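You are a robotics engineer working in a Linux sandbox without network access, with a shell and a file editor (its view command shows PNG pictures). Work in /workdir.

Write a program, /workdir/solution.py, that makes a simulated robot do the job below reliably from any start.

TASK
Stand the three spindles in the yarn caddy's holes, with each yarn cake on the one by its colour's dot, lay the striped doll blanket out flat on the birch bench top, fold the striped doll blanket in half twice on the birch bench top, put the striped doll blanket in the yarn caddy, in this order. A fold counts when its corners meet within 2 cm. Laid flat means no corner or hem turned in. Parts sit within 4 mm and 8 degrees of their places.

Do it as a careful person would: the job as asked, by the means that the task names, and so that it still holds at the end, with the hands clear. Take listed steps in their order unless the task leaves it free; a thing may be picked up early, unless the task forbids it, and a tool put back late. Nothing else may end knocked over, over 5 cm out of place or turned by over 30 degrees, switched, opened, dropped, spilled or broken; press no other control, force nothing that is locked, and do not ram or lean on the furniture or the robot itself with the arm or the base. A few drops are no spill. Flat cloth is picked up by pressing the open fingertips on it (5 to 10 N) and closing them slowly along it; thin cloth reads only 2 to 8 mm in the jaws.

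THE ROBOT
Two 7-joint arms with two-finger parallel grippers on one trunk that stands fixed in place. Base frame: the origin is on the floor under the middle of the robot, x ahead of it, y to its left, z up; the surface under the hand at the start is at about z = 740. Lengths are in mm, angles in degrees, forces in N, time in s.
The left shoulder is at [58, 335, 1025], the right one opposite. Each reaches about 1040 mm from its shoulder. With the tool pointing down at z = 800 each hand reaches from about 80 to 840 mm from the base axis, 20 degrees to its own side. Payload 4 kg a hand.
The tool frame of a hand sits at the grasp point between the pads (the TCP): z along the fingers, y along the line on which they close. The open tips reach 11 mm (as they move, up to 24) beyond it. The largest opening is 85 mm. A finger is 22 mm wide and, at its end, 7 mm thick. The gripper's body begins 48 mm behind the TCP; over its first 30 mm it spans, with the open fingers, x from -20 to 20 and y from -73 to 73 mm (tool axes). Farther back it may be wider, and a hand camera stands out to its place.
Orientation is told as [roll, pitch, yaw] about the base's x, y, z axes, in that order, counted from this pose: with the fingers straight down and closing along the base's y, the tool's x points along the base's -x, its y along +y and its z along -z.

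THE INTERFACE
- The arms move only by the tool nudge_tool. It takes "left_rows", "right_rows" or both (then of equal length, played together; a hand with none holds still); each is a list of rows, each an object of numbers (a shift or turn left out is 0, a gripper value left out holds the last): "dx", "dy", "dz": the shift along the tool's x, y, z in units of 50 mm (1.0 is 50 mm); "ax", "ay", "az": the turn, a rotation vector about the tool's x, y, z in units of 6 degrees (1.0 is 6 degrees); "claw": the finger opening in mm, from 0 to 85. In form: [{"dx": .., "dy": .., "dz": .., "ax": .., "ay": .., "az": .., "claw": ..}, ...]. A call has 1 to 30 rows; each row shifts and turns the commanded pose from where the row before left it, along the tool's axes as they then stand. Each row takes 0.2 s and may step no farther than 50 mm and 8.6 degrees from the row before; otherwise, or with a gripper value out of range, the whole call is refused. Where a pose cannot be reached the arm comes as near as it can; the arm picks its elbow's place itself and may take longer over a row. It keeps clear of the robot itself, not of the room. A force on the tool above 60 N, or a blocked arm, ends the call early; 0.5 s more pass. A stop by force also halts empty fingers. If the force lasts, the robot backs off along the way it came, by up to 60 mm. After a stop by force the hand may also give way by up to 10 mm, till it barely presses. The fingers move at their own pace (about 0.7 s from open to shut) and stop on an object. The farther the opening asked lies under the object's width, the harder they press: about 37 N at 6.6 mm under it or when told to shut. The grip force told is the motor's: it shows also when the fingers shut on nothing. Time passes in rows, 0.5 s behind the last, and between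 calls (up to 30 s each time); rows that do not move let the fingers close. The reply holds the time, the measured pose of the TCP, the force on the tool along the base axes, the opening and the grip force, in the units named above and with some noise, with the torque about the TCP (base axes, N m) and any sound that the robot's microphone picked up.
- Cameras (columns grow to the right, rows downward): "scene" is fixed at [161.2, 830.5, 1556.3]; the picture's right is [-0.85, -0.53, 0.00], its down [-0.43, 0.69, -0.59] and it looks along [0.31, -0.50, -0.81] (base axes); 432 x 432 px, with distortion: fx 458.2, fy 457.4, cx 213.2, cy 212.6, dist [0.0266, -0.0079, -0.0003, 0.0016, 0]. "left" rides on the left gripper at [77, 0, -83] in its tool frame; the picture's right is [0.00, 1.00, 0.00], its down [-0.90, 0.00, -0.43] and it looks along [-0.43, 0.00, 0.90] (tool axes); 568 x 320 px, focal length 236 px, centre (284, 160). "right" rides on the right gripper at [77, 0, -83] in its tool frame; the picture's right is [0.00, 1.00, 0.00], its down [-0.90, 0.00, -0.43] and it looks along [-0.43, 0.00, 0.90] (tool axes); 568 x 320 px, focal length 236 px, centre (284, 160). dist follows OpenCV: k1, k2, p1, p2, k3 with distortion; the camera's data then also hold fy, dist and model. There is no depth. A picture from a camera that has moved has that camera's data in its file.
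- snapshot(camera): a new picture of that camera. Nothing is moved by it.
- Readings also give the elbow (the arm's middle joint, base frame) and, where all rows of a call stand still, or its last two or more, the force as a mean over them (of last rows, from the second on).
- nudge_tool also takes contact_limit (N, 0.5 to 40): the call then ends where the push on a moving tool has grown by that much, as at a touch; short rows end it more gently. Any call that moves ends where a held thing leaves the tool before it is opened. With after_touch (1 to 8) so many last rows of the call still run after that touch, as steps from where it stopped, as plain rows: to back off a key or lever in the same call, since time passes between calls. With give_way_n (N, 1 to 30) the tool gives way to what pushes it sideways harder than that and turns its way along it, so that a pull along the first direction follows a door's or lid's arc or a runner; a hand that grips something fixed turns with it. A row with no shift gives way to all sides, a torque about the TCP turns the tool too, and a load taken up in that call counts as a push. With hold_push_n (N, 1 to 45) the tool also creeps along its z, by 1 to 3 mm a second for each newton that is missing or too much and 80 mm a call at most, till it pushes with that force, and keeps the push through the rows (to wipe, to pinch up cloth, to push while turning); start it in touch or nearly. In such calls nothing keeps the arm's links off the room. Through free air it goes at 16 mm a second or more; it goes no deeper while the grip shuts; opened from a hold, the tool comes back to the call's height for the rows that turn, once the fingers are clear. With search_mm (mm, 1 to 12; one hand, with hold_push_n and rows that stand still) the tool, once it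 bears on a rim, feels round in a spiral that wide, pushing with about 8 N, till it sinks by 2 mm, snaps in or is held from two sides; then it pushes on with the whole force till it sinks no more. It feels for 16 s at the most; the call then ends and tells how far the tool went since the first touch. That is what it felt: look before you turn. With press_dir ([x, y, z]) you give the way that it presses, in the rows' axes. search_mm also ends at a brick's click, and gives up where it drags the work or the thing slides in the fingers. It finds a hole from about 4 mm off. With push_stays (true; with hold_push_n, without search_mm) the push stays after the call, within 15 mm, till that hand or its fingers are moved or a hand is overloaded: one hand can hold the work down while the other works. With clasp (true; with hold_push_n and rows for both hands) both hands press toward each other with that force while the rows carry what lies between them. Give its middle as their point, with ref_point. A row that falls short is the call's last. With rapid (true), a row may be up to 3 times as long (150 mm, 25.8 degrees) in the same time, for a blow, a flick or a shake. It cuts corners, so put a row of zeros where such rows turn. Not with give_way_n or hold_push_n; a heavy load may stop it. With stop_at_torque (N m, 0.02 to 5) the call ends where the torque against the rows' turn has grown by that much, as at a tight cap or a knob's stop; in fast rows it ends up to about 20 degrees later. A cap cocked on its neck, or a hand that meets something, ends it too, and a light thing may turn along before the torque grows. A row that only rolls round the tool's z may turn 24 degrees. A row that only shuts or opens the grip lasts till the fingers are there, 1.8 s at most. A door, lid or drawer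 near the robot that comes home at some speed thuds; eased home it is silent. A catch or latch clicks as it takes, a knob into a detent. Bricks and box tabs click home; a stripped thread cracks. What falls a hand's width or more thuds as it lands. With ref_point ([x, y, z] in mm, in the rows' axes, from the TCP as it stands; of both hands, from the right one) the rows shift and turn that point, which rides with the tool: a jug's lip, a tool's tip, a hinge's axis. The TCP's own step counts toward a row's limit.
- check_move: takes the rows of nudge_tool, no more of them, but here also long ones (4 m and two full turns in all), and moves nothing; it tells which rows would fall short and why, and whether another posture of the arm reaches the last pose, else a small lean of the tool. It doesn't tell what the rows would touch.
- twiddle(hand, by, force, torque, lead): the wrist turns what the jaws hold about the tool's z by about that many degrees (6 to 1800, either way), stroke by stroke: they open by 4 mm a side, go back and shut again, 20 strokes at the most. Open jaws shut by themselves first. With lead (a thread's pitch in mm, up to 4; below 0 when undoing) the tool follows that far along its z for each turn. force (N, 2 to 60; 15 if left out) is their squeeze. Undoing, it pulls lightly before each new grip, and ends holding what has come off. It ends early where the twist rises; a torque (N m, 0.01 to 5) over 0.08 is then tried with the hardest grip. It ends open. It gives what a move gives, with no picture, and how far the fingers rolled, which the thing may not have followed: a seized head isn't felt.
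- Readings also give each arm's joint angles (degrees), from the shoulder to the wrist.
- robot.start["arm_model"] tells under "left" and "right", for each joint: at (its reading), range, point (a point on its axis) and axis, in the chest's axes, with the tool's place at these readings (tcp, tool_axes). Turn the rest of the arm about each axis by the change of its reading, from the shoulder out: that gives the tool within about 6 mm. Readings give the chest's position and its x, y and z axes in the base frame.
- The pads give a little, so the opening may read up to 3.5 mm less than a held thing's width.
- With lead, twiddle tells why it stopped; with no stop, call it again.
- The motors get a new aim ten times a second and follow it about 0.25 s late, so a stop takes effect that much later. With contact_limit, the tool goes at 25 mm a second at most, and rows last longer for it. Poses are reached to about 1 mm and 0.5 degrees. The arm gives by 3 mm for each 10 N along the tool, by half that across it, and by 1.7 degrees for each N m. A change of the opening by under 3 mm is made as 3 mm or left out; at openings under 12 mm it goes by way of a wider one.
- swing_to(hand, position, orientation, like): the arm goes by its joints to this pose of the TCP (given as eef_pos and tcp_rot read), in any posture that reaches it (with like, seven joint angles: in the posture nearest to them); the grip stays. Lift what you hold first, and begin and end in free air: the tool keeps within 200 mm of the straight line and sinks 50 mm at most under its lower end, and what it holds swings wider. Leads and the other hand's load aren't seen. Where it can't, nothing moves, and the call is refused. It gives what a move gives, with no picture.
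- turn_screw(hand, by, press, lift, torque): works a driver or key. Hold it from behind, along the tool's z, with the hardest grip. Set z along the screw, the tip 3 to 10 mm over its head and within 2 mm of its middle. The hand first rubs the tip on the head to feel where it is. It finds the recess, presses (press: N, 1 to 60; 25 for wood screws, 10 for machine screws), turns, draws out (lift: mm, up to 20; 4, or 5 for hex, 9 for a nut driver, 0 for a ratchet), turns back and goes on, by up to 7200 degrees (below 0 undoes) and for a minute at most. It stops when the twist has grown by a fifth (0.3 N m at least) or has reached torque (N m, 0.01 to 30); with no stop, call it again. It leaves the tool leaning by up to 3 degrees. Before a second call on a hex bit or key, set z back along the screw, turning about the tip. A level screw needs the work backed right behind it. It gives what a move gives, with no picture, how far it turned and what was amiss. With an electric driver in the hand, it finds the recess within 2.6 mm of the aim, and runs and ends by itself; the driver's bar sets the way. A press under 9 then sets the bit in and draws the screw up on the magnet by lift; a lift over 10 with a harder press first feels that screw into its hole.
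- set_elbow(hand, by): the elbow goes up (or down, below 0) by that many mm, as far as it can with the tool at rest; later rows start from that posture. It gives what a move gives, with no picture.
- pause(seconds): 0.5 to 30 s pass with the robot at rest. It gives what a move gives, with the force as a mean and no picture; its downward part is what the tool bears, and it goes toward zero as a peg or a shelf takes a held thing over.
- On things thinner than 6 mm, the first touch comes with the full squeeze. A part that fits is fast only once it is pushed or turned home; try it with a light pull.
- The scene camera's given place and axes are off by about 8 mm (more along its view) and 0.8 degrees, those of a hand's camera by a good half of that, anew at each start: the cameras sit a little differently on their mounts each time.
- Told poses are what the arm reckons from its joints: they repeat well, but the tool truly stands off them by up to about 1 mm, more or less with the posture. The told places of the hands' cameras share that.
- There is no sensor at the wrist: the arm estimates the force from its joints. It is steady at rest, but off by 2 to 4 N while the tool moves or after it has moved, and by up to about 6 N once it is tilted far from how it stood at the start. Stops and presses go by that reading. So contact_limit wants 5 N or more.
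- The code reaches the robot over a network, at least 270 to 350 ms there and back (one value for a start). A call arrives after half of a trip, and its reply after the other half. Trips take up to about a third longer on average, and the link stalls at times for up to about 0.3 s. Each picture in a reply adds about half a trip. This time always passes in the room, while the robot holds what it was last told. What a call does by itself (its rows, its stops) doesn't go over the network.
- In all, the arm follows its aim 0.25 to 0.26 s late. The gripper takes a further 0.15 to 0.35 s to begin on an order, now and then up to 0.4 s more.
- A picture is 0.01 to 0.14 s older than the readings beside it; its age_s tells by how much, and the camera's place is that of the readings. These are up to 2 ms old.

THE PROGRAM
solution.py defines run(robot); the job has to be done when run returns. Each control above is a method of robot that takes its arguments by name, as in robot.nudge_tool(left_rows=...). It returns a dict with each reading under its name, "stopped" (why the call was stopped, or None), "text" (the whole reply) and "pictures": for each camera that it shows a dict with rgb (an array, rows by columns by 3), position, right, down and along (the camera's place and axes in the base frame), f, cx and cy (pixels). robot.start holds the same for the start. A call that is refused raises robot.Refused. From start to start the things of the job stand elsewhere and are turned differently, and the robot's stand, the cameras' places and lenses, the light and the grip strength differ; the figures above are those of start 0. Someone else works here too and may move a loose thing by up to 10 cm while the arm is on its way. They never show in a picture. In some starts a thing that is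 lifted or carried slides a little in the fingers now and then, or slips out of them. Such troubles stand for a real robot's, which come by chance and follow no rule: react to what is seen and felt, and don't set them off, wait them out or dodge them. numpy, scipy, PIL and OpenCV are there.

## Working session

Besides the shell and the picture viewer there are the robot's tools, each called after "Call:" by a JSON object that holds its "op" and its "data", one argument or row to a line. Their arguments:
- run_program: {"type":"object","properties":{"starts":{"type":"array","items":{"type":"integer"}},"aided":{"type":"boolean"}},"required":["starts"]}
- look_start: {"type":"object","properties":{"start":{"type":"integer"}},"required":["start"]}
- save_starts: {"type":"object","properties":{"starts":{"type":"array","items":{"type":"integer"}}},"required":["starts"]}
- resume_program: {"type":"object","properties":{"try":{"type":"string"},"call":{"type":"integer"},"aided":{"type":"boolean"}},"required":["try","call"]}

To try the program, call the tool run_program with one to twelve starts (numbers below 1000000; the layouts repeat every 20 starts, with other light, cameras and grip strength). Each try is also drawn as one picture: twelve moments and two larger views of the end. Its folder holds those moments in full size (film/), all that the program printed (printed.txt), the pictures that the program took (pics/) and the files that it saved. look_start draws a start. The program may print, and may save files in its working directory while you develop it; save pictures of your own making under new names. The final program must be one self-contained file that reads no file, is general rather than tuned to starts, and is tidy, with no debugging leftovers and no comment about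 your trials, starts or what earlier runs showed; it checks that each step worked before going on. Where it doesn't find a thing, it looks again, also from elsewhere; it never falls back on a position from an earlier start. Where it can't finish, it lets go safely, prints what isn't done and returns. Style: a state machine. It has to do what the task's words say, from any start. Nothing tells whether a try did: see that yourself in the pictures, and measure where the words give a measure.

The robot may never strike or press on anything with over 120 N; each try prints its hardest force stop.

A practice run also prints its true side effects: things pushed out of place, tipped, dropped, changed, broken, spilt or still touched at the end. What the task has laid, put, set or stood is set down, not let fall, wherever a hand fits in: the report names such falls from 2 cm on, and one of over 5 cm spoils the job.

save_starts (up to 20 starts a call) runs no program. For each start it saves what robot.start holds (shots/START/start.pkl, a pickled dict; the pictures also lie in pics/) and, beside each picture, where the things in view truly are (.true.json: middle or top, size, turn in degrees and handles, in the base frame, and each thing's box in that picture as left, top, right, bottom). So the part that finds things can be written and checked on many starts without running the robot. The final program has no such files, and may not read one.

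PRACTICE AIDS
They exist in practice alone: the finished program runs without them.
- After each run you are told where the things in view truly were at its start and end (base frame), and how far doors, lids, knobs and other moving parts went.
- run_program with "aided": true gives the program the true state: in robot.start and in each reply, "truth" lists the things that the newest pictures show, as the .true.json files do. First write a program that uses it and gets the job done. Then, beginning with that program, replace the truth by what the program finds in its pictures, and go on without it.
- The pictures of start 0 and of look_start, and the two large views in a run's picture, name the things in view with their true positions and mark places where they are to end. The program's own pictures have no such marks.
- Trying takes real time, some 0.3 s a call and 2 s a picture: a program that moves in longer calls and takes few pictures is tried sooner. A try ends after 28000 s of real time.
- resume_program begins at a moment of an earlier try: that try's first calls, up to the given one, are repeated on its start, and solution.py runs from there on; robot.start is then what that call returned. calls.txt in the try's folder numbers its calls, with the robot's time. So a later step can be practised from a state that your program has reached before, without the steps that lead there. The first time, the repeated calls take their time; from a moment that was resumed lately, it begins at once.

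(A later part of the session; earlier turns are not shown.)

```bash
cd /workdir; cat src/d_caddy.py
```

```text
# ---------------------------------------------------------------- setting up the caddy

HAND = 'left'
CADDY_SEARCH = ((450, 500), (450, 250), (600, 700), (300, 700), (650, 400), (450, 0))
PART_SEARCH = ((0, -150), (0, 40), (170, -120), (-170, -120), (0, -330))
SPINDLE_TILT, SPINDLE_OPENING = 10.0, 34.0
CAKE_OPENING = 74.0


class Load:
    """A part in the hand: where it was taken, how wide the fingers stood round it, and a point of it in the tool's frame."""

    def __init__(self, caddy, grasp, opening, point):
        self.caddy, self.grasp, self.opening, self.point = caddy, grasp, opening, point

    def way_back(self, caddy):
        """The pose that it was taken in, moved along with the caddy if it came from there."""
        if self.caddy.beyond(self.grasp) > 0:
            return self.grasp
        place = at(caddy.point(*self.caddy.own(self.grasp)), self.grasp[2])
        return pose(place, self.grasp[3] + caddy.angle - self.caddy.angle, self.grasp[4])


class CaddyWork:
    """The states that stand the spindles in their holes and put the cakes on them."""

    def __init__(self, body, eyes):
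        self.body, self.eyes = body, eyes
        self.caddy = None
        self.spindle_in = [False] * 3
        self.cake_on = [False] * 3
        self.spindles, self.cakes = [], {}
        self.load = None
        self.setbacks = 0

    def undone(self):
        return [step for step, done in (('stand the spindles in the holes', self.spindle_in),
                                        ('put each cake on its spindle', self.cake_on)) if not all(done)]

    def start(self):
        self.body.park('right')
        return self.inspect if self.caddy and self.setbacks % 3 < 2 else self.find

    def let_go(self):
        """Set a part that is still held back down where it came from."""
        body, load, self.load = self.body, self.load, None
        self.setbacks += 1
        body.rise(HAND, max(20, 915 - body.aim[HAND][2]))
        if load and body.opening(HAND) > 5:
            grasp = load.way_back(self.caddy)
            body.travel(HAND, shifted(grasp, 45 * UP), 915)
            body.move({HAND: [grasp]}, pace=5, contact_limit=8)
            body.grip(load.opening, HAND)
            body.rise(HAND, 80)

    # ---- looking

    def find(self):
        """Find the caddy and, on its marks, how the camera sits."""
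        order = self.caddy.colours if self.caddy else None
        for middle in CADDY_SEARCH:
            view = self.eyes.look_at(HAND, at(middle, BLOCK_TOP), 430)
            caddy = find_caddy(view, middle, 380, order)
            if caddy:
                break
        else:
            raise Setback('the caddy does not show')
        sightings, aside = [], 20 * (self.setbacks % 2)
        for twist, distance in ((135, 200), (70, 250), (-70, 200), (-135, 250)):
            view = self.eyes.look_at(HAND, at(caddy.point(0, -18), BLOCK_TOP), distance + aside, twist + aside)
            seen = find_caddy(view, caddy.origin, 160, order)
            if seen:
                sightings.append((view, read_marks(view, seen)))
        if sum(len(marks) >= (3 if order else 4) for _, marks in sightings) < 3:
            raise Setback("the caddy's marks do not show well")
        self.eyes.align([view for view, _ in sightings])
        caddy, mount, miss = fit_caddy(caddy, sightings, np.zeros(6))
        log('caddy', caddy.origin, round(caddy.angle, 1), 'mount', mount, 'miss %.2f' % miss, 'offset', self.eyes.offset)  #DBG
        if miss > 0.6:
            raise Setback('the views of the caddy disagree')
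        self.caddy, self.eyes.mount[HAND] = caddy, mount
        return self.inspect

    def track(self, view):
        """Follow the caddy, should it have been moved.  Returns whether its marks show."""
        for afresh in (False, True):
            guess = find_caddy(view, self.caddy.origin, 240, self.caddy.colours) if afresh else self.caddy
            marks = read_marks(view, guess) if guess else []
            if len(marks) < 3:
                continue
            caddy, _, miss = fit_caddy(guess, [(view, marks)])
            moved = max(norm(caddy.hole(index) - self.caddy.hole(index)) for index in range(3))
            log('   track', afresh, len(marks), 'moved %.1f miss %.2f' % (moved, miss))  #DBG
            if miss < 1.5:
                self.caddy = caddy if moved > 3 else self.caddy
                return True
        log('   track FAILED')  #DBG
        return False

    def stands_still(self, goal):
        """Look, on the loaded hand's way to a pose, whether the caddy stands where it did."""
        before, twist = self.caddy, wrap(self.body.chain[HAND].twist(goal))
        for distance, turn in ((310, 0), (400, 60), (400, 120)):
            view = self.eyes.look_at(HAND, at(before.point(0, -25), BLOCK_TOP), distance,
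                                     twist - math.copysign(turn, twist), loaded=True)
            if self.track(view):
                return self.caddy is before
        raise Setback('the caddy does not show')

    def inspect(self):
        """See what is in place, find the loose parts and choose what comes next."""
        view = self.eyes.look_at(HAND, at(self.caddy.point(0, -125), TRAY_FLOOR), 390)
        if not self.track(view):
            return self.find
        for index, colour in enumerate(self.caddy.colours):
            hole = self.caddy.hole(index)
            self.cake_on[index] = self.spindle_in[index] and cake_sits(view, hole, colour)
            bare = spot_middle(Plan(view, hole, BLOCK_TOP, 19, 0.5), 'hole', 3) is not None
            log('   hole', index, 'memory', self.spindle_in[index], 'bare', bare, 'stands', spindle_stands(view, hole), 'cake', self.cake_on[index])  #DBG
            self.spindle_in[index] = (self.cake_on[index] or spindle_stands(view, hole)
                                      or self.spindle_in[index] and not bare)
        if all(self.cake_on):
            return None
        for count, own in enumerate(PART_SEARCH):
            middle = self.caddy.point(*own)
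            if count:
                view = self.eyes.look_at(HAND, at(middle, TRAY_FLOOR), 360, (-90, 90)[(count + self.setbacks) % 2])
            self.find_parts(view, middle)
            if self.cakes if all(self.spindle_in) else self.spindles:
                return self.pick_cake if all(self.spindle_in) else self.pick_spindle
        raise Setback('a spindle or cake does not show')

    def find_parts(self, view, middle):
        floor_at = self.caddy.floor_at
        self.spindles = [] if all(self.spindle_in) else lying_spindles(view, middle, 260, floor_at)
        tops = {colour: upright_cake(view, colour, middle, 260, floor_at)
                for colour, done in zip(self.caddy.colours, self.cake_on) if not done}
        self.cakes = {colour: top for colour, top in tops.items() if top is not None}
        log('parts', len(self.spindles), list(self.cakes))  #DBG

    def obstacles(self, without=None):
        """Points on the caddy and on the things in and around it, but for the thing at one place."""
        things = [(top, column(top, CAKE_RADIUS, top[2] - CAKE_HEIGHT, top[2])) for top in self.cakes.values()]
        things += [(middle, rod(middle, angle)) for middle, angle in self.spindles]
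        for index in range(3):
            hole = self.caddy.hole(index)
            if self.spindle_in[index]:
                things.append((hole, column(hole, SPINDLE_RADIUS, BLOCK_TOP, SPINDLE_TOP)))
            if self.cake_on[index]:
                things.append((hole, column(hole, CAKE_RADIUS, BLOCK_TOP, BLOCK_TOP + CAKE_HEIGHT)))
        kept = [points for place, points in things if without is None or norm(place[:2] - without[:2]) > 6]
        return np.vstack([self.caddy.solid(), *kept])

    def seat(self, goal):
        """Lower what is held until it bears; where that is on a rim, feel round for the way in."""
        body = self.body
        bears = body.move({HAND: [shifted(goal, -5 * UP)]}, pace=2, contact_limit=8)
        if bears and body.measured(HAND)[2] > goal[2] + 2:
            body.feel_in(HAND, -UP)
        log('   seat', bears and bears[:60], (body.measured(HAND) - goal)[:3])  #DBG
        if not bears or body.measured(HAND)[2] > goal[2] + 8:
            raise Setback('a part does not go home')

    # ---- spindles

    @staticmethod
    def spindle_grasp(middle, angle):
        """The pose that takes a lying spindle near its head, and the place of its tenon's end in the tool's frame."""
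        axis = at(toward(angle), 0)
        lowest = np.array([11.0, 0.0, tip_reach(2 * SPINDLE_RADIUS)])
        tool = holding(lowest, middle - 34 * axis - (SPINDLE_RADIUS - 0.6) * UP, angle + 180, -SPINDLE_TILT)
        return tool, (middle + SPINDLE_LENGTH / 2 * axis - tool[:3]) @ axes_of(tool)

    def choose_spindle(self):
        """The lying spindle that leaves the arm and the hand the most room."""
        choices = []
        for middle, angle in self.spindles:
            grasp, _ = self.spindle_grasp(middle, angle)
            room = hand_clearance(grasp, SPINDLE_OPENING, self.obstacles(middle))
            ease = self.body.chain[HAND].ease(grasp)
            if room > 1 and ease > 1:
                choices.append((min(room, 8) + ease / 4, middle, angle))
        if not choices:
            raise Setback('no spindle can be taken')
        return max(choices, key=lambda choice: choice[0])[1:]

    def choose_hole(self, end):
        """The next hole, in the order that leaves the most room for all of them, and the heading to come with."""
        chain, points = self.body.chain[HAND], self.obstacles()
        empty = [index for index in range(3) if not self.spindle_in[index]]
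        shafts = {index: column(self.caddy.hole(index), SPINDLE_RADIUS, BLOCK_TOP, SPINDLE_TOP) for index in empty}
        ways = []
        for index, heading in itertools.product(empty, range(0, 360, 10)):
            seat = holding(end, at(self.caddy.hole(index), BLOCK_TOP - TENON_LENGTH), heading, 90 - SPINDLE_TILT)
            room = hand_clearance(seat, SPINDLE_OPENING, points)
            ease = min(chain.ease(seat), chain.ease(at_height(seat, 915))) if room > 3 else 0
            if ease > 3:
                beside = {other: hand_clearance(seat, SPINDLE_OPENING, shafts[other]) for other in empty}
                ways.append((index, heading, min(ease, 22) - abs(wrap(chain.twist(seat))) / 60, room, beside))

        def best(index, earlier):
            rooms = [min([room, *(beside[other] for other in earlier)]) for *_, room, beside in ways]
            return max([(way[2] + min(room, 12), way[1]) for way, room in zip(ways, rooms)
                        if way[0] == index and room > 3], default=(-99, None))

        def worth(order):
            scores = [best(index, order[:count])[0] for count, index in enumerate(order)]
            return min(scores) + sum(scores) / 10

        order = max(itertools.permutations(empty), key=worth)
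        log('   holes', order, [best(index, order[:count]) for count, index in enumerate(order)])  #DBG
        heading = best(order[0], ())[1]
        if heading is None:
            raise Setback('no hole can be reached with a spindle')
        return order[0], heading

    def pick_spindle(self):
        body = self.body
        middle, angle = self.choose_spindle()
        grasp, _ = self.spindle_grasp(middle, angle)
        body.travel(HAND, shifted(grasp, at(35 * toward(angle), 80)), opening=85)
        fit = fit_spindle(self.eyes.look(HAND), middle, angle)
        if fit is None or abs(wrap(fit[1] - angle)) > 10:
            raise Setback('the spindle is not where it was seen')
        grasp, end = self.spindle_grasp(*fit)
        self.spindles = [spindle for spindle in self.spindles if spindle[0] is not middle]
        self.take(Load(self.caddy, grasp, SPINDLE_OPENING, end), 0, 2 * SPINDLE_RADIUS)
        return self.stand_spindle

    def take(self, load, squeeze, width):
        """Go down round a part, shut the fingers to an opening, lift it, and see that something that wide is held."""
        body = self.body
        body.go(HAND, np.r_[shifted(load.grasp, 42 * UP), load.opening])
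        body.go(HAND, shifted(load.grasp, 5 * UP), contact_limit=12)
        body.settle(HAND, load.grasp)
        body.grip(squeeze, HAND)
        self.load = load
        body.go(HAND, shifted(load.grasp, 50 * UP))
        if abs(body.opening(HAND) - width + 0.5) > 3:
            raise Setback('the fingers do not hold the part')

    def stand_spindle(self):
        body, end = self.body, self.load.point
        index, heading = self.choose_hole(end)

        def over_hole(height):
            return holding(end, at(self.caddy.hole(index), BLOCK_TOP + height), heading, 90 - SPINDLE_TILT)

        if not self.stands_still(over_hole(0)):
            return self.stand_spindle
        body.travel(HAND, over_hole(78), 915)
        body.go(HAND, over_hole(14))
        body.settle(HAND, over_hole(10))
        self.eyes.look(HAND)  #DBG
        self.seat(over_hole(-TENON_LENGTH))
        body.grip(SPINDLE_OPENING, HAND)
        self.load = None
        body.go(HAND, over_hole(20), np.r_[shifted(over_hole(50), at(-70 * toward(heading), 0)), 85])
        self.spindle_in[index] = spindle_stands(self.eyes.look(HAND), self.caddy.hole(index))
        return self.inspect

    # ---- cakes

    def ways_to_hold(self, top, tilt):
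        """Headings at which the hand fits round a cake with its top at a place: their worth, twist and heading."""
        chain, points = self.body.chain[HAND], self.obstacles(top)
        for heading in range(0, 360, 15):
            tool = pose(top - 5 * UP, heading, tilt)
            room = hand_clearance(tool, CAKE_OPENING, points)
            ease = min(chain.ease(tool), chain.ease(at_height(tool, 910))) if room > 2 else 0
            if ease > 3:
                yield min(ease, 16) + 2 * min(room, 8), wrap(chain.twist(tool)), heading

    def choose_cake(self):
        """The next cake's hole, and the tilt and heading to take it with that leave the most room at both ends."""
        twist = self.body.chain[HAND].twist(self.body.aim[HAND])
        for index, colour in enumerate(self.caddy.colours):
            plans, goal = [], at(self.caddy.hole(index), BLOCK_TOP + CAKE_HEIGHT)
            for tilt in (0, -12, 12, -24) if colour in self.cakes else ():
                for take, put in itertools.product(self.ways_to_hold(self.cakes[colour], tilt), self.ways_to_hold(goal, tilt)):
                    turns = abs(take[1] - twist) / 40 + abs(put[1] - take[1]) / 15
                    plans.append((take[0] + put[0] - turns - abs(tilt) / 2, tilt, take[2]))
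                if plans and max(plans)[0] > 54:
                    break
            if plans:
                log('   cake plan', index, max(plans))  #DBG
                return index, *max(plans)[1:]
        raise Setback('no cake can be taken')

    def pick_cake(self):
        index, tilt, heading = self.choose_cake()
        colour = self.caddy.colours[index]
        top = self.cakes.pop(colour)
        self.body.travel(HAND, pose(top + at(-35 * toward(heading), 75), heading, tilt), opening=85)
        top = cake_core(self.eyes.look(HAND), colour, top, 8)
        if top is None:
            raise Setback('the cake is not where it was seen')
        grasp = pose(top - 5 * UP, heading, tilt)
        self.take(Load(self.caddy, grasp, CAKE_OPENING, 5 * UP @ axes_of(grasp)), 40, 2 * CAKE_RADIUS)
        return functools.partial(self.thread_cake, index)

    def thread_cake(self, index):
        body, load = self.body, self.load
        tilt, twist = load.grasp[4], wrap(body.chain[HAND].twist(load.grasp))
        ways = list(self.ways_to_hold(at(self.caddy.hole(index), BLOCK_TOP + CAKE_HEIGHT), tilt))
        if not ways:
            raise Setback('the spindle cannot be reached with a cake')
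        heading = max(ways, key=lambda way: way[0] - abs(way[1] - twist) / 15)[2]

        def over_hole(bottom):
            return holding(load.point, at(self.caddy.hole(index), bottom + CAKE_HEIGHT), heading, tilt)

        if not self.stands_still(over_hole(BLOCK_TOP)):
            return functools.partial(self.thread_cake, index)
        body.travel(HAND, over_hole(SPINDLE_TOP + 14))
        body.settle(HAND, over_hole(SPINDLE_TOP + 10))
        self.eyes.look(HAND)  #DBG
        self.seat(over_hole(BLOCK_TOP))
        body.grip(CAKE_OPENING, HAND)
        self.load = None
        body.go(HAND, over_hole(SPINDLE_TOP))
        return self.inspect
```

```bash
cd /workdir; cat src/c_parts.py src/e_cloth.py
```

```text
# ---------------------------------------------------------------- spindles and cakes in pictures

SPINDLE_LENGTH, SPINDLE_RADIUS, TENON_LENGTH, TENON_RADIUS = 85.0, 5.5, 19.0, 4.0
SPINDLE_TINT = np.float32([0, -3, 2])
SPINDLE_TOP = BLOCK_TOP + SPINDLE_LENGTH - TENON_LENGTH
CAKE_RADIUS, CAKE_HEIGHT = 27.0, 40.0


def dark_band(profile, widths, play):
    """The dark band near the middle of a profile (0.5 mm a sample) with the sharpest edges: offset and weaker edge."""
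    places = (np.arange(len(profile)) - (len(profile) - 1) / 2) * 0.5
    profile = ndimage.grey_opening(profile, 13)
    offset, width = np.meshgrid(np.arange(-play, play + 0.05, 0.1), widths)
    rises = [np.interp(offset + side * (width / 2 + 1.2), places, profile)
             - np.interp(offset + side * (width / 2 - 1.2), places, profile) for side in (1, -1)]
    best = np.unravel_index((rises[0] + rises[1]).argmax(), offset.shape)
    return offset[best], min(rises[0][best], rises[1][best])


def fit_spindle(view, middle, angle):
    """Refine a lying spindle: its middle and the bearing of its tenon, or None where it is none."""
    shaft, tenon = 2 * SPINDLE_RADIUS + np.arange(0.25, 2.3, 0.25), 2 * TENON_RADIUS + np.arange(0, 1.3, 0.25)
    stations = np.array([-18, -6, 6, 18])
    for play in (5, 2, 1):
        plan = Plan(view, middle, middle[2], 64, 0.5, angle)
        along, across = np.moveaxis((plan.points - middle[:2]) @ plan.axes.T, -1, 0)
        light = np.sqrt(plan.rgb[..., 1] / np.median(plan.rgb[..., 1][(abs(across) < 14) & (abs(along) < 40)]))

        def section(station):
            return light[abs(along[:, 0] - station) < 5].mean(0)

        offsets, edges = np.array([dark_band(section(station), shaft, play) for station in stations]).T
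        slide, end_edge = dark_band(light[:, abs(across[0]) < 2.5].mean(1), SPINDLE_LENGTH + np.arange(-1, 10, 0.5),
                                    3 * play)
        slope, offset = np.polyfit(stations, offsets, 1)
        middle, angle = middle + at([slide, offset] @ plan.axes, 0), angle + math.degrees(slope)
    ahead, behind = (dark_band(section(end), tenon, 0.8)[1] - dark_band(section(end), shaft, 0.8)[1] for end in (32, -32))
    body, beside = (abs(along) < 38) & (abs(across) < 3), (abs(along) < 38) & (abs(abs(across) - 12) < 3)
    red, green, blue = np.median(plan.log[body], 0) - np.percentile(plan.log[beside], 70, axis=0)
    log('   spindle?', middle, round(angle, 1), round(plan.seen[body].mean(), 2), (np.r_[edges, end_edge, ahead, behind, red, green, blue] * 100).astype(int))  #DBG
    if (plan.seen[body].all() and min(end_edge, edges.min()) > 0.06 and abs(ahead - behind) > 0.04
            and green < -0.2 and blue > green and abs(red - green) < 0.3):
        return middle, angle + (180 if behind > ahead else 0)
    return None


def lying_spindles(view, middle, reach, floor_at):
    """Spindles that lie around a point: middle and bearing of the tenon.  floor_at tells the height under a point."""
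    level, hits = TRAY_FLOOR + SPINDLE_RADIUS, []
    for angle in range(0, 180, 10):
        plan = Plan(view, middle, level, reach, 1.5, angle)
        tint = cv2.blur(plan.log @ SPINDLE_TINT, (3, 15))
        ridge = (tint - np.maximum(np.roll(tint, 7, 1), np.roll(tint, -7, 1))) * plan.seen
        stretch = np.minimum(ridge, np.minimum(np.roll(ridge, 16, 0), np.roll(ridge, -16, 0)))
        beyond = np.maximum(np.maximum(np.roll(ridge, 38, 0), np.roll(ridge, -38, 0)), 0)
        score = cv2.blur(stretch - 0.5 * beyond, (1, 9))
        hits += [(float(plan.read(score, place)), place, angle) for place in plan.peaks(score, 0.2, 9, 5)]
    found, tried = [], []
    for _, place, angle in sorted(hits, key=lambda hit: -hit[0]):
        if len(tried) < 10 and all(gap_to_segment(place, *ends) > 7 for ends in tried):
            tried.append((place - 40 * toward(angle), place + 40 * toward(angle)))
            fit = fit_spindle(view, view.on_level(view.pixels(at(place, level)), floor_at(place) + SPINDLE_RADIUS), angle)
            if fit and all(norm(fit[0] - other) > 8 for other, _ in found):
                found.append(fit)
    return found


def yarn_mask(view, colours, kind):
    """Where colours, given as logs, are those of one yarn."""
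    red, green, blue = np.moveaxis(colours, -1, 0)
    if kind == 'blue':
        return blue - red > 0.3
    if kind == 'pink':
        return (red - green > 0.25) & (blue > green + 0.03)
    wood = np.percentile((view.log[..., 0] - view.log[..., 2])[view.clear > 0], 65)
    return (red - blue < wood - 0.13) & (abs(red - green) < 0.25) & (blue - red < 0.15)


def cake_core(view, colour, top, play):
    """The middle of an upright cake's top, looked for near a place; None where it is not there."""
    plan = Plan(view, top, top[2], play + 22, 0.5)
    spot = spot_middle(plan, f'{colour} core', play)
    if spot is None:
        return None
    ring = (abs(np.linalg.norm(plan.points - spot, axis=-1) - 16) < 4) & plan.seen
    share = yarn_mask(view, plan.log[ring], colour).mean()
    log('   cake?', colour, spot, round(share, 2))  #DBG
    return at(spot, top[2]) if share > 0.85 else None


def upright_cake(view, colour, middle, reach, floor_at):
    """The middle of the top of a cake that stands around a point, or None."""
    level = TRAY_FLOOR + CAKE_HEIGHT
    plan = Plan(view, middle, level, reach)
    yarn = plan.ring_mean(yarn_mask(view, plan.log, colour).astype(np.float32), 12, 20)
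    for place in plan.peaks(mark_contrast(plan, f'{colour} core') * (yarn > 0.6), 0.25, 12, 4):
        top = cake_core(view, colour, view.on_level(view.pixels(at(place, level)), floor_at(place) + CAKE_HEIGHT), 3)
        if top is not None:
            return top
    return None


def spindle_stands(view, hole):
    """Whether a dark upright shaft shows over a hole."""
    side = at(left_of(unit(hole - view.place[:2])), 0)
    shaft = np.array([at(hole, z) for z in np.arange(BLOCK_TOP + 8, SPINDLE_TOP - 8, 4)])
    green = view.log[..., 1]
    inside = np.min([view.read(green, shaft + offset * side) for offset in (-3.5, 3.5)], axis=0)
    outside = np.max([view.read(green, shaft + offset * side) for offset in (-9, 9)], axis=0)
    log('   stands?', np.round(outside - inside, 1))  #DBG
    return np.mean(outside - inside > 0.2) > 0.7


def cake_sits(view, hole, colour):
    """Whether a cake of this colour shows round the spindle in a hole."""
    plan = Plan(view, hole, BLOCK_TOP + CAKE_HEIGHT, 24)
    ring = (abs(np.linalg.norm(plan.points - hole, axis=-1) - 17) < 4) & plan.seen
    log('   sits?', colour, ring.sum(), yarn_mask(view, plan.log[ring], colour).mean())  #DBG
    return ring.sum() > 300 and yarn_mask(view, plan.log[ring], colour).mean() > 0.7


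def column(middle, radius, low, high):
    """Points on an upright cylinder."""
    count = max(4, round(radius * 0.8))
    return np.array([at(middle[:2] + radius * toward(360 * step / count), z)
                     for step in range(count) for z in np.arange(high, low, -8.0)])


def rod(middle, angle):
    """Points on a lying spindle."""
    return np.array([middle + at(along * toward(angle) + across * toward(angle + 90), 2)
                     for along in np.linspace(-42, 42, 12) for across in (-5, 5)])


# ---------------------------------------------------------------- the blanket in pictures

BLANKET_LENGTH, BLANKET_WIDTH, STRIPE = 337.0, 275.0, 37.5
CRUMPLED, FLAT, HALVED, QUARTERED = range(4)
# For each shape: the height of its rim, its least and greatest size across and along the stripes, its blue
# stripes, and how much of a corner may be rounded off.
SHAPES = {FLAT: (3.0, (328, 346), (267, 284), 2, 7.0),
          HALVED: (9.0, (158, 180), (268, 292), 1, 14.0),
          QUARTERED: (16.0, (158, 186), (128, 160), 1, 22.0)}


def grown(mask, cells):
    return cv2.distanceTransform((~mask).astype(np.uint8), cv2.DIST_L2, 5) <= cells


def blobs(mask, least):
    """The connected parts of a mask that have some least number of cells, largest first."""
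    _, labels, stats, _ = cv2.connectedComponentsWithStats(mask.astype(np.uint8))
    sizes = stats[1:, cv2.CC_STAT_AREA]
    return [labels == index + 1 for index in np.argsort(-sizes) if sizes[index] >= least]


class Stripes:
    """The blanket as a view shows it on a level: its pink and blue stripes, and the cloth that they span.

    Colours within the outline of some other thing, given as points on it, are left out.
    """

    def __init__(self, view, middle, level, other):
        self.view, self.middle, self.level, self.other = view, middle, level, other
        self.plan = plan = Plan(view, middle, level, 380)
        red, green, blue = np.moveaxis(cv2.GaussianBlur(plan.log, (0, 0), 1), -1, 0)
        allowed = plan.seen.astype(np.uint8)
        outline = view.on_level(view.pixels(other), level)[:, :2] - plan.points[0, 0]
        cv2.fillConvexPoly(allowed, cv2.convexHull(outline[:, ::-1].astype(np.int32)), 0)
        least = np.where(plan.rgb[..., 2] > 240, 0.2, 0.42)
        rosy = red - 2 * green + blue > least
        pink, blue = (sum(blobs(mask & (allowed > 0), 120), np.zeros_like(rosy))
                      for mask in (rosy & (red > blue - 0.15), ~rosy & (blue - red > least)))
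        parts = blobs(~grown(~grown(pink | blue, 32), 30), 4000)
        self.cloth = next((part for part in parts if (part & pink).sum() > 800), np.zeros_like(pink))
        self.pink, self.blue = pink & self.cloth, blue & self.cloth
        self.found = bool(self.cloth.any())
        self.whole = self.found and bool(plan.seen[grown(self.cloth, 6)].all())
        self.points = plan.points[self.pink | self.blue]

    def centre(self):
        return (self.points.min(0) + self.points.max(0)) / 2

    def covers(self, mask, points):
        return self.plan.read(mask.astype(np.uint8), points) > 0.5

    def has_moved(self, view):
        """Whether a newer view shows the stripes elsewhere, as far as both views see the same ground."""
        now = Stripes(view, self.middle, self.level, self.other)
        both = self.plan.seen & now.plan.seen
        old, new = ((stripes.pink | stripes.blue) & both for stripes in (self, now))
        strays = (old & ~grown(new, 14)).sum() + (new & ~grown(old, 14)).sum()
        log('   moved?', old.sum(), new.sum(), strays)  #DBG
        return strays > 400 + 0.3 * old.sum()

    def corners(self, shape, ground=BENCH):
        """The corners [end][side], if the blanket lies in this shape.  A folded one has its hems at end 0."""
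        height, across_range, along_range, blue_stripes, rounding = SHAPES[shape]
        seen = Stripes(self.view, self.middle, ground + height, self.other)
        stripes = blobs(seen.blue, 1500)
        if not seen.whole or len(stripes) != blue_stripes:
            return None
        along = np.linalg.eigh(np.cov(seen.plan.points[stripes[0]].T))[1][:, 1]
        axes = np.array([left_of(along), along])
        across = seen.points @ axes[0]
        if np.median(seen.plan.points[stripes[0]] @ axes[0]) < (across.min() + across.max()) / 2:
            axes[0] *= -1
        own = seen.points @ axes.T
        corners, cut = np.zeros((2, 2, 2)), []
        for end, side in itertools.product((0, 1), repeat=2):
            outward = own * [2 * end - 1, 2 * side - 1]
            near = outward[np.linalg.norm(outward - outward[outward.sum(1).argmax()], axis=1) < 42]
            corner = np.percentile(near, 99, axis=0)
            cut.append(np.linalg.norm(near - corner, axis=1).min())
            corners[end, side] = corner * [2 * end - 1, 2 * side - 1] @ axes
        acrosses = np.r_[np.linalg.norm(corners[0] - corners[1], axis=1), np.ptp(own[:, 0])]
        alongs = np.r_[np.linalg.norm(corners[:, 0] - corners[:, 1], axis=1), np.ptp(own[:, 1])]
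        filled = min(stripe.sum() for stripe in stripes) / (STRIPE * alongs[-1])
        log('   shape', shape, 'across', acrosses, 'along', alongs, 'cut', np.array(cut), 'filled %.2f' % filled)  #DBG
        self.rough = corners  #DBG
        fits = all(low <= size <= high for sizes, (low, high) in ((acrosses, across_range), (alongs, along_range))
                   for size in sizes)
        return corners if fits and max(cut) < rounding and filled > 0.7 else None

    def hems(self):
        """Stretches of pink hem with bare ground beside them, best first; the cloth lies to their left."""
        stretches = []
        for stripe in blobs(self.pink, 1200):
            cells = cv2.findContours(stripe.astype(np.uint8), cv2.RETR_EXTERNAL, cv2.CHAIN_APPROX_NONE)[0][0][:, 0]
            line = ndimage.gaussian_filter1d(self.plan.points[cells[:, 1], cells[:, 0]], 3, axis=0, mode='wrap')
            way = np.r_[0, np.cumsum(np.linalg.norm(np.diff(line, axis=0), axis=1))]
            line = np.stack([np.interp(np.arange(way[-1]), way, axis) for axis in line.T], 1)
            ahead, behind = (np.arctan2(*(sign * (np.roll(line, -sign * 14, 0) - line)).T[::-1]) for sign in (1, -1))
            bend = abs(wrap(np.degrees(ahead - behind)))
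            sharp = (bend > 52) & (bend == ndimage.maximum_filter1d(bend, 21, mode='wrap'))
            inward = np.c_[-np.sin(ahead) - np.sin(behind), np.cos(ahead) + np.cos(behind)] / 2
            free = ndimage.median_filter(~self.covers(self.cloth, line - 14 * inward), 15, mode='wrap') & ~sharp
            order = np.roll(np.arange(len(line)), -free.argmin())
            for run, in ndimage.find_objects(ndimage.label(free[order])[0]):
                picked = order[run]
                if len(picked) > 55 and self.covers(self.pink, (line + 23 * inward)[picked]).mean() > 0.5:
                    open_behind = self.covers(self.blue, (line + 2.5 * STRIPE * inward)[picked]).mean()
                    stretches.append((len(picked) * (1 + open_behind), line[picked]))
        return [line for _, line in sorted(stretches, key=lambda stretch: -stretch[0])]

    def clutter(self):
        """Points where something lies on the bench, told by its having a warmer hue than the wood."""
        plan = Plan(self.view, self.middle, BENCH, 520, 4)
        warmth = cv2.blur(plan.log[..., 0] - plan.log[..., 2], (3, 3))
        plain = plan.seen & (plan.rgb.max(-1) < 245) & ~self.covers(grown(self.cloth, 8), plan.points)
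        odd = plain & (warmth > np.median(warmth[plain]) + 0.3)
        return plan.points[sum(blobs(odd, 60), np.zeros_like(odd))]
```

```bash
cd /workdir; cat src/f_blanket.py src/z_dev.py
```

```text
# ---------------------------------------------------------------- spreading, folding and stowing the blanket

FAR_HEM = 665.0            # both hands reach the whole blanket when its far hem lies here
BLANKET_SEARCH = ((450, 80), (450, -150), (480, 300), (650, 100), (450, 550))
FOLD_SHIFT = 7.0           # the inner layer needs less cloth round the second crease, so it is laid aside by this
PACKET_THICKNESS, PACKET_LEAN = 11.0, 25.0
# Ways of the fingertips as (distance, height over the ground), the distance counted from where the edge is to end.
LAY_WAY = ((280, 235), (350, 345), (346, 326), (310, 290), (262, 210), (180, 115), (87, 37), (27, 21))
FIRST_FOLD_WAY = ((297, 56), (247, 116), (172, 141), (107, 121), (66, 71), (52, 41), (49, 24))
SECOND_FOLD_WAY = ((233, 46), (193, 86), (138, 106), (83, 91), (47, 56), (34, 26))


class Nip:
    """How a hand takes an edge of cloth: one fingertip pins it, a bite inside the edge, and the other sweeps it up.

    The side is 1 where the hand's camera is to the left of the outward direction, else -1.  On thick cloth the
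    hand leans outward, so that the outer fingertip still reaches the ground.
    """

    def __init__(self, hand, edge, outward, side, bite=34.0, thickness=0.0, tilt=0.0, ground=BENCH):
        self.hand, self.edge, self.outward, self.side = hand, np.array(edge, float), unit(outward), side
        self.bite, self.thickness, self.tilt, self.ground = bite, thickness, tilt, ground
        self.heading = bearing(outward) + 90 * side
        self.widest, self.press = (bite + 10, -1) if thickness else (bite + 8, 1)

    def pose(self, inward, height, opening=5.0):
        """The pose with the inner fingertip so far inside the edge, and the outer one so high over the ground."""
        lean = min(math.asin(min(1, self.thickness / (opening + 6.5))), math.radians(PACKET_LEAN))
        place = at(self.edge - inward * self.outward, self.ground + height + (opening + 6.5) * math.sin(lean))
        inner_tip = np.array([0, -self.side * opening / 2, tip_reach(opening)])
        return holding(inner_tip, place, self.heading, self.tilt, self.side * math.degrees(lean))

    def ready(self, height):
        return self.pose(self.bite, height, self.widest)

    def closing(self):
        return [np.r_[self.pose(self.bite, self.press, opening), opening if opening > 8 else 0]
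                for opening in np.r_[np.arange(self.widest - 4, 11, -4), 6]]


class BlanketWork:
    """The states that spread the blanket, fold it twice and lay it in the caddy's tray."""

    def __init__(self, body, eyes, caddy_work):
        self.body, self.eyes, self.caddy_work = body, eyes, caddy_work
        self.shape, self.stowed = CRUMPLED, False
        self.place = np.array(BLANKET_SEARCH[0], float)
        self.stripes = self.corners = None
        self.misses = 0
        self.way_down = {}

    def look(self, place, distance=500):
        self.body.park('right')
        target = at(place - [distance / 14, 0], BENCH)
        view = self.eyes.look_at('left', target, distance, -bearing(place - self.body.chain['left'].base))
        return Stripes(view, place, BENCH + 6, self.caddy_work.caddy.top_gear())

    def survey(self):
        """Find the blanket, see how it lies and choose what comes next."""
        for place in (self.place, *np.array(BLANKET_SEARCH, float)):
            stripes = self.look(place)
            if stripes.found:
                break
        else:
            raise Setback('the blanket does not show')
        if not stripes.whole or norm(stripes.centre() - place) > 70:
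            stripes = self.look(stripes.centre(), 540)
        if not stripes.found:
            raise Setback('the blanket does not show')
        self.stripes, self.place = stripes, stripes.centre()
        log('survey', self.place, stripes.whole, [len(hem) for hem in stripes.hems()]); corners()  #DBG
        for shape in range(min(self.shape + 1, QUARTERED), CRUMPLED, -1):
            self.corners = stripes.corners(shape)
            if self.corners is not None:
                log('SHAPE', shape, self.corners.reshape(4, 2).round().astype(int).tolist())  #DBG
                self.shape = shape
                return {FLAT: self.fold_once, HALVED: self.fold_twice, QUARTERED: self.stow}[shape]
        self.shape = CRUMPLED
        return self.spread

    # ---- holding cloth

    def in_reach(self, nip):
        return min(self.body.chain[nip.hand].ease(nip.ready(height)) for height in (0, 100)) > 4

    def pinch(self, nips):
        """Take edges of the cloth, after a last look whether it still lies as it did."""
        body, hands = self.body, [nip.hand for nip in nips]
        for nip in nips:
            body.travel(nip.hand, nip.ready(100), opening=nip.widest)
        if self.stripes.has_moved(self.eyes.look('left')):
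            raise Setback('the blanket has been moved')
        body.go_both({nip.hand: [nip.ready(25)] for nip in nips})
        if body.move({nip.hand: [nip.ready(nip.press)] for nip in nips}, pace=5, contact_limit=22):
            for nip in nips:
                nip.ground += max(0, body.aim[nip.hand][2] - nip.ready(2)[2])
        self.way_down = {hand: [body.aim[hand]] for hand in hands}
        body.go_both({nip.hand: nip.closing() for nip in nips})
        body.grip(0, *hands)
        if min(body.opening(hand) for hand in hands) < 2.2:
            raise Setback('the fingers have missed the cloth')

    def release(self, opening, aside):
        """Open the hands, shift them aside while they do, and lift them."""
        body, hands = self.body, list(self.way_down)
        self.way_down = {}
        body.move({hand: [np.r_[shifted(body.aim[hand], at(aside * share, 0)), opening * share]
                          for share in (0.25, 0.5, 0.75, 1, 1, 1)] for hand in hands})
        body.go_both({hand: [shifted(body.aim[hand], 80 * UP)] for hand in hands})

    def let_go(self):
        """Put down what the hands still hold."""
        if self.way_down:
            self.body.move(self.way_down, pace=25)
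            self.release(50, np.zeros(2))

    # ---- spreading

    def lane(self):
        """How far to the left the flat blanket keeps best clear of the other things."""
        points = np.vstack([self.stripes.clutter(), self.caddy_work.caddy.solid()[:, :2]])
        beside = points[abs(points[:, 0] - FAR_HEM + BLANKET_LENGTH / 2) < BLANKET_LENGTH / 2 + 45, 1]
        lanes = np.arange(-80, 181, 5.0)
        room = np.min(abs(beside - lanes[:, None]) - BLANKET_WIDTH / 2, axis=1, initial=45)
        lane = lanes[np.argmax(room - 0.1 * abs(lanes - np.clip(self.place[1], 50, 120)))]
        log('   lane', lane, room.max())  #DBG
        return lane

    def holds(self):
        """Ways to take the crumpled blanket, best first: the nips, and the length of hem between them."""
        floor_at = self.caddy_work.caddy.floor_at

        def nip_on(hem, index, hand, side, tilt=0.0):
            outward = -left_of(hem[index + 16] - hem[index - 16])
            return Nip(hand, hem[index], outward, side, tilt=tilt, ground=floor_at(hem[index]))

        hems = self.stripes.hems()
        for hem in (hem for hem in hems if len(hem) > 210):
            first, second = HANDS if hem[0, 1] > hem[-1, 1] else HANDS[::-1]
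            for sides in ((-1, 1), (1, 1), (-1, -1)):
                nips = [nip_on(hem, 40, first, sides[0], -6), nip_on(hem, len(hem) - 41, second, sides[1], -6)]
                if norm(nips[0].edge - nips[1].edge) > (130 if sides == (-1, 1) else 185) and all(map(self.in_reach, nips)):
                    yield nips, len(hem) - 81
                    break
        singles = [[nip_on(hem, index, hand, side) for hand in HANDS for side in (1, -1)]
                   for hem in hems for index in (24, len(hem) - 25)]
        for angle in (180, 90, 270, 0):
            edge = self.stripes.points[(self.stripes.points @ toward(angle)).argmax()] - 14 * toward(angle)
            singles.append([Nip(hand, edge, toward(angle), side, ground=floor_at(edge)) for hand in HANDS for side in (1, -1)])
        for choices in singles:
            nip = next(filter(self.in_reach, choices), None)
            if nip:
                yield [nip], 0

    def spread(self):
        """Lift the blanket by a hem till it hangs free, and draw it out over the bench."""
        body, lane = self.body, self.lane()
        holds = list(itertools.islice(self.holds(), self.misses + 1))
        if not holds:
            raise Setback('the blanket is out of reach')
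        nips, span = holds[self.misses % len(holds)]
        log('   hold', [(nip.hand, nip.edge, round(nip.heading)) for nip in nips], span)  #DBG
        self.misses += 1
        self.pinch(nips)
        ways = {}
        for nip in nips:
            y = lane + (span / 2 if nip.hand == 'left' else -span / 2)
            heading = math.copysign(90, wrap(nip.heading))
            ways[nip.hand] = [pose([FAR_HEM - back, y, BENCH + 24 + height * (1 if span else 1.2)], heading, nip.tilt)
                              for back, height in LAY_WAY]
        self.way_down = {hand: way[4:] for hand, way in ways.items()}
        body.go_both({hand: [at_height(body.aim[hand], 850), *way[:2]] for hand, way in ways.items()}, pace=25)
        body.go_both({hand: way[2:] for hand, way in ways.items()}, pace=25)
        self.release(56, np.array([30.0, 0.0]))
        self.place, self.misses = np.array([FAR_HEM - BLANKET_LENGTH / 2, lane]), 0
        return self.survey

    # ---- folding

    def fold(self, nips, ends, way, flick):
        """Carry edges over to where they are to end.  Returns False where that is out of reach."""
        ways = {nip.hand: [pose(at(end + back * unit(nip.edge - end), BENCH + 24 + height), nip.heading)
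                           for back, height in way] for nip, end in zip(nips, ends)}
        if not all(self.in_reach(nip) and self.body.chain[nip.hand].ease(ways[nip.hand][-1]) > 4 for nip in nips):
            return False
        self.pinch(nips)
        self.way_down = {nip.hand: [ways[nip.hand][2], ways[nip.hand][0], nip.pose(27, 21)] for nip in nips}
        self.body.go_both(ways, pace=25)
        self.release(60, flick * unit(ends[0] - nips[0].edge))
        return True

    def fold_once(self):
        """Lay the far hem on the near one."""
        near, far = (pair[np.argsort(-pair[:, 1])] for pair in self.corners[np.argsort(self.corners[..., 0].sum(1))])
        leftward = unit(far[0] - far[1])
        insets = np.array([-14 * leftward, 14 * leftward])
        nips = [Nip(hand, edge, -left_of(leftward), 1) for hand, edge in zip(HANDS, far + insets)]
        if leftward[1] < 0.8 or not self.fold(nips, near + insets - FOLD_SHIFT * leftward, FIRST_FOLD_WAY, 25):
            return self.spread
        self.place = (3 * near + far).mean(0) / 4
        return self.survey

    def fold_twice(self):
        """Lay the left half on the right one."""
        right, left = np.argsort(self.corners[..., 1].sum(0))
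        leftward, edge = unit(self.corners[1, left] - self.corners[1, right]), self.corners[:, left].mean(0)
        nip = Nip('left', edge - FOLD_SHIFT / 2 * leftward, leftward, -1)
        if not self.fold([nip], [edge - BLANKET_WIDTH * leftward], SECOND_FOLD_WAY, 0):
            return self.spread
        self.place = edge - 0.75 * BLANKET_WIDTH * leftward
        return self.survey

    def stow(self):
        return None


# ======== development only
import time as _time, pickle as _pickle, builtins as _b
np.set_printoptions(precision=1, suppress=True, linewidth=220)
_LOG = open('log.txt', 'w')
def log(*a):
    _b.print(*a, file=_LOG, flush=True)
class _Proxy:
    def __init__(s, r):
        s._r = r; s.Refused = r.Refused; s.start = dict(r.start); s.n = 0; s.t0 = _time.time(); s.last = r.start; s.truth = r.start.get('truth'); s.shots = []
        if 'left_eef_pos' not in s.start: s.start.update(r.pause(seconds=0.5)); s.last = s.start
        s.start.setdefault('arm_model', _ARM); s.start.setdefault('chest position', [0, 0, 1024.7])
    def __getattr__(s, name):
        def call(**kw):
            t = _time.time()
            try: out = getattr(s._r, name)(**kw)
            except s._r.Refused as e:
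                log('   !! refused', name, str(e)[:200]); raise
            s.n += 1
            if 'truth' in out: s.truth = out['truth']
            if 'left_eef_pos' in out:
                s.last = out
                hs = [h for h in HANDS if h + '_rows' in kw or kw.get('hand') == h] or ['left']
                for h in hs:
                    ax = Rotation.from_euler('xyz', out[h + '_tcp_rot'], degrees=True).as_matrix() @ TOLD_ZERO
                    log('   #%d %s %s' % (s.n, name[:5], h[0]), pose_from(out[h + '_eef_pos'], ax), 'F', np.array(out[h + '_force']), 'o', out[h + '_opening'], round(out[h + '_finger_force']),
                        'q', np.round(out[h + '_joint angles']).astype(int), 't%.0f/%.0f' % (out['t'], _time.time() - s.t0), (out['stopped'] or '')[:150], 'SHORT' if 'out of reach' in out['text'] else '',
                        *[l[:200] for l in out['text'].split('\n') if 'sound' in l.lower() or 'heard' in l.lower()])
            elif name == 'snapshot':
                log('   #%d snap %s' % (s.n, kw['camera']))
                c = kw['camera']
                s.shots.append(dict(n=s.n, camera=c, truth=out.get('truth'), **{k: s.last.get(c + '_' + k) for k in ('eef_pos', 'tcp_rot', 'opening')}))
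                _pickle.dump(s.shots, open('shots.pkl', 'wb'))
            return out
        return call
_run = run
def run(robot):
    global PX
    PX = _Proxy(robot)
    try: _run(PX)
    except Exception:
        import traceback; log(traceback.format_exc()); _b.print(traceback.format_exc()[-600:])
def truth(name):
    return [t if 'blanket' in name else (t['centre'], t['yaw'], t['tilt']) for t in (PX.truth or []) if t['name'] == name and 'centre' in t]
_ARM = {'left': {'at': [-17.81, 12.12, 21.39, 85.73, -4.41, 82.93, -140.68], 'range': [[-175.0, 175.0], [-126.0, 126.0], [-175.0, 175.0], [2.0, 145.0], [-175.0, 175.0], [-117.0, 117.0], [-175.0, 175.0]], 'point': [[60.0, 330.0, -128.4], [58.4, 335.1, 0.0], [98.5, 354.7, 205.7], [144.5, 363.3, 410.9], [308.6, 489.3, 384.9], [390.0, 555.8, 372.0], [390.2, 555.8, 204.5]], 'axis': [[0.0, 0.0, -1.0], [-0.3058, 0.9521, 0.0], [0.1999, 0.0642, 0.9777], [-0.6243, 0.7774, 0.0766], [0.7679, 0.6287, -0.1223], [-0.6335, 0.7738, 0.0003], [0.0004, 0.0007, -1.0]], 'slides': [False, False, False, False, False, False, False], 'tcp': [390.3, 555.9, 62.5], 'tool_axes': [[-1.0, 0.0003, -0.0004], [0.0003, 1.0, 0.0007], [0.0004, 0.0007, -1.0]]}, 'right': {'at': [53.64, 29.46, 1.87, 76.62, -0.92, 74.01, 128.25], 'range': [[-175.0, 175.0], [-126.0, 126.0], [-175.0, 175.0], [2.0, 145.0], [-175.0, 175.0], [-117.0, 117.0], [-175.0, 175.0]], 'point': [[60.0, -330.0, -128.4], [64.3, -333.2, 0.0], [130.8, -253.7, 183.2], [187.1, -166.4, 366.3], [306.1, -5.2, 308.5], [369.0, 74.8, 279.2], [368.8, 74.7, 111.7]], 'axis': [[0.0, 0.0, 1.0], [-0.8053, 0.5928, 0.0], [-0.2915, -0.396, -0.8707], [-0.788, 0.6154, -0.0161], [-0.595, -0.7546, 0.2767], [-0.7854, 0.619, -0.0007], [0.0002, 0.0014, 1.0]], 'slides': [False, False, False, False, False, False, False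], 'tcp': [368.8, 74.5, -30.3], 'tool_axes': [[-1.0, -0.0002, 0.0002], [-0.0002, 1.0, -0.0014], [-0.0002, -0.0014, -1.0]]}}
```

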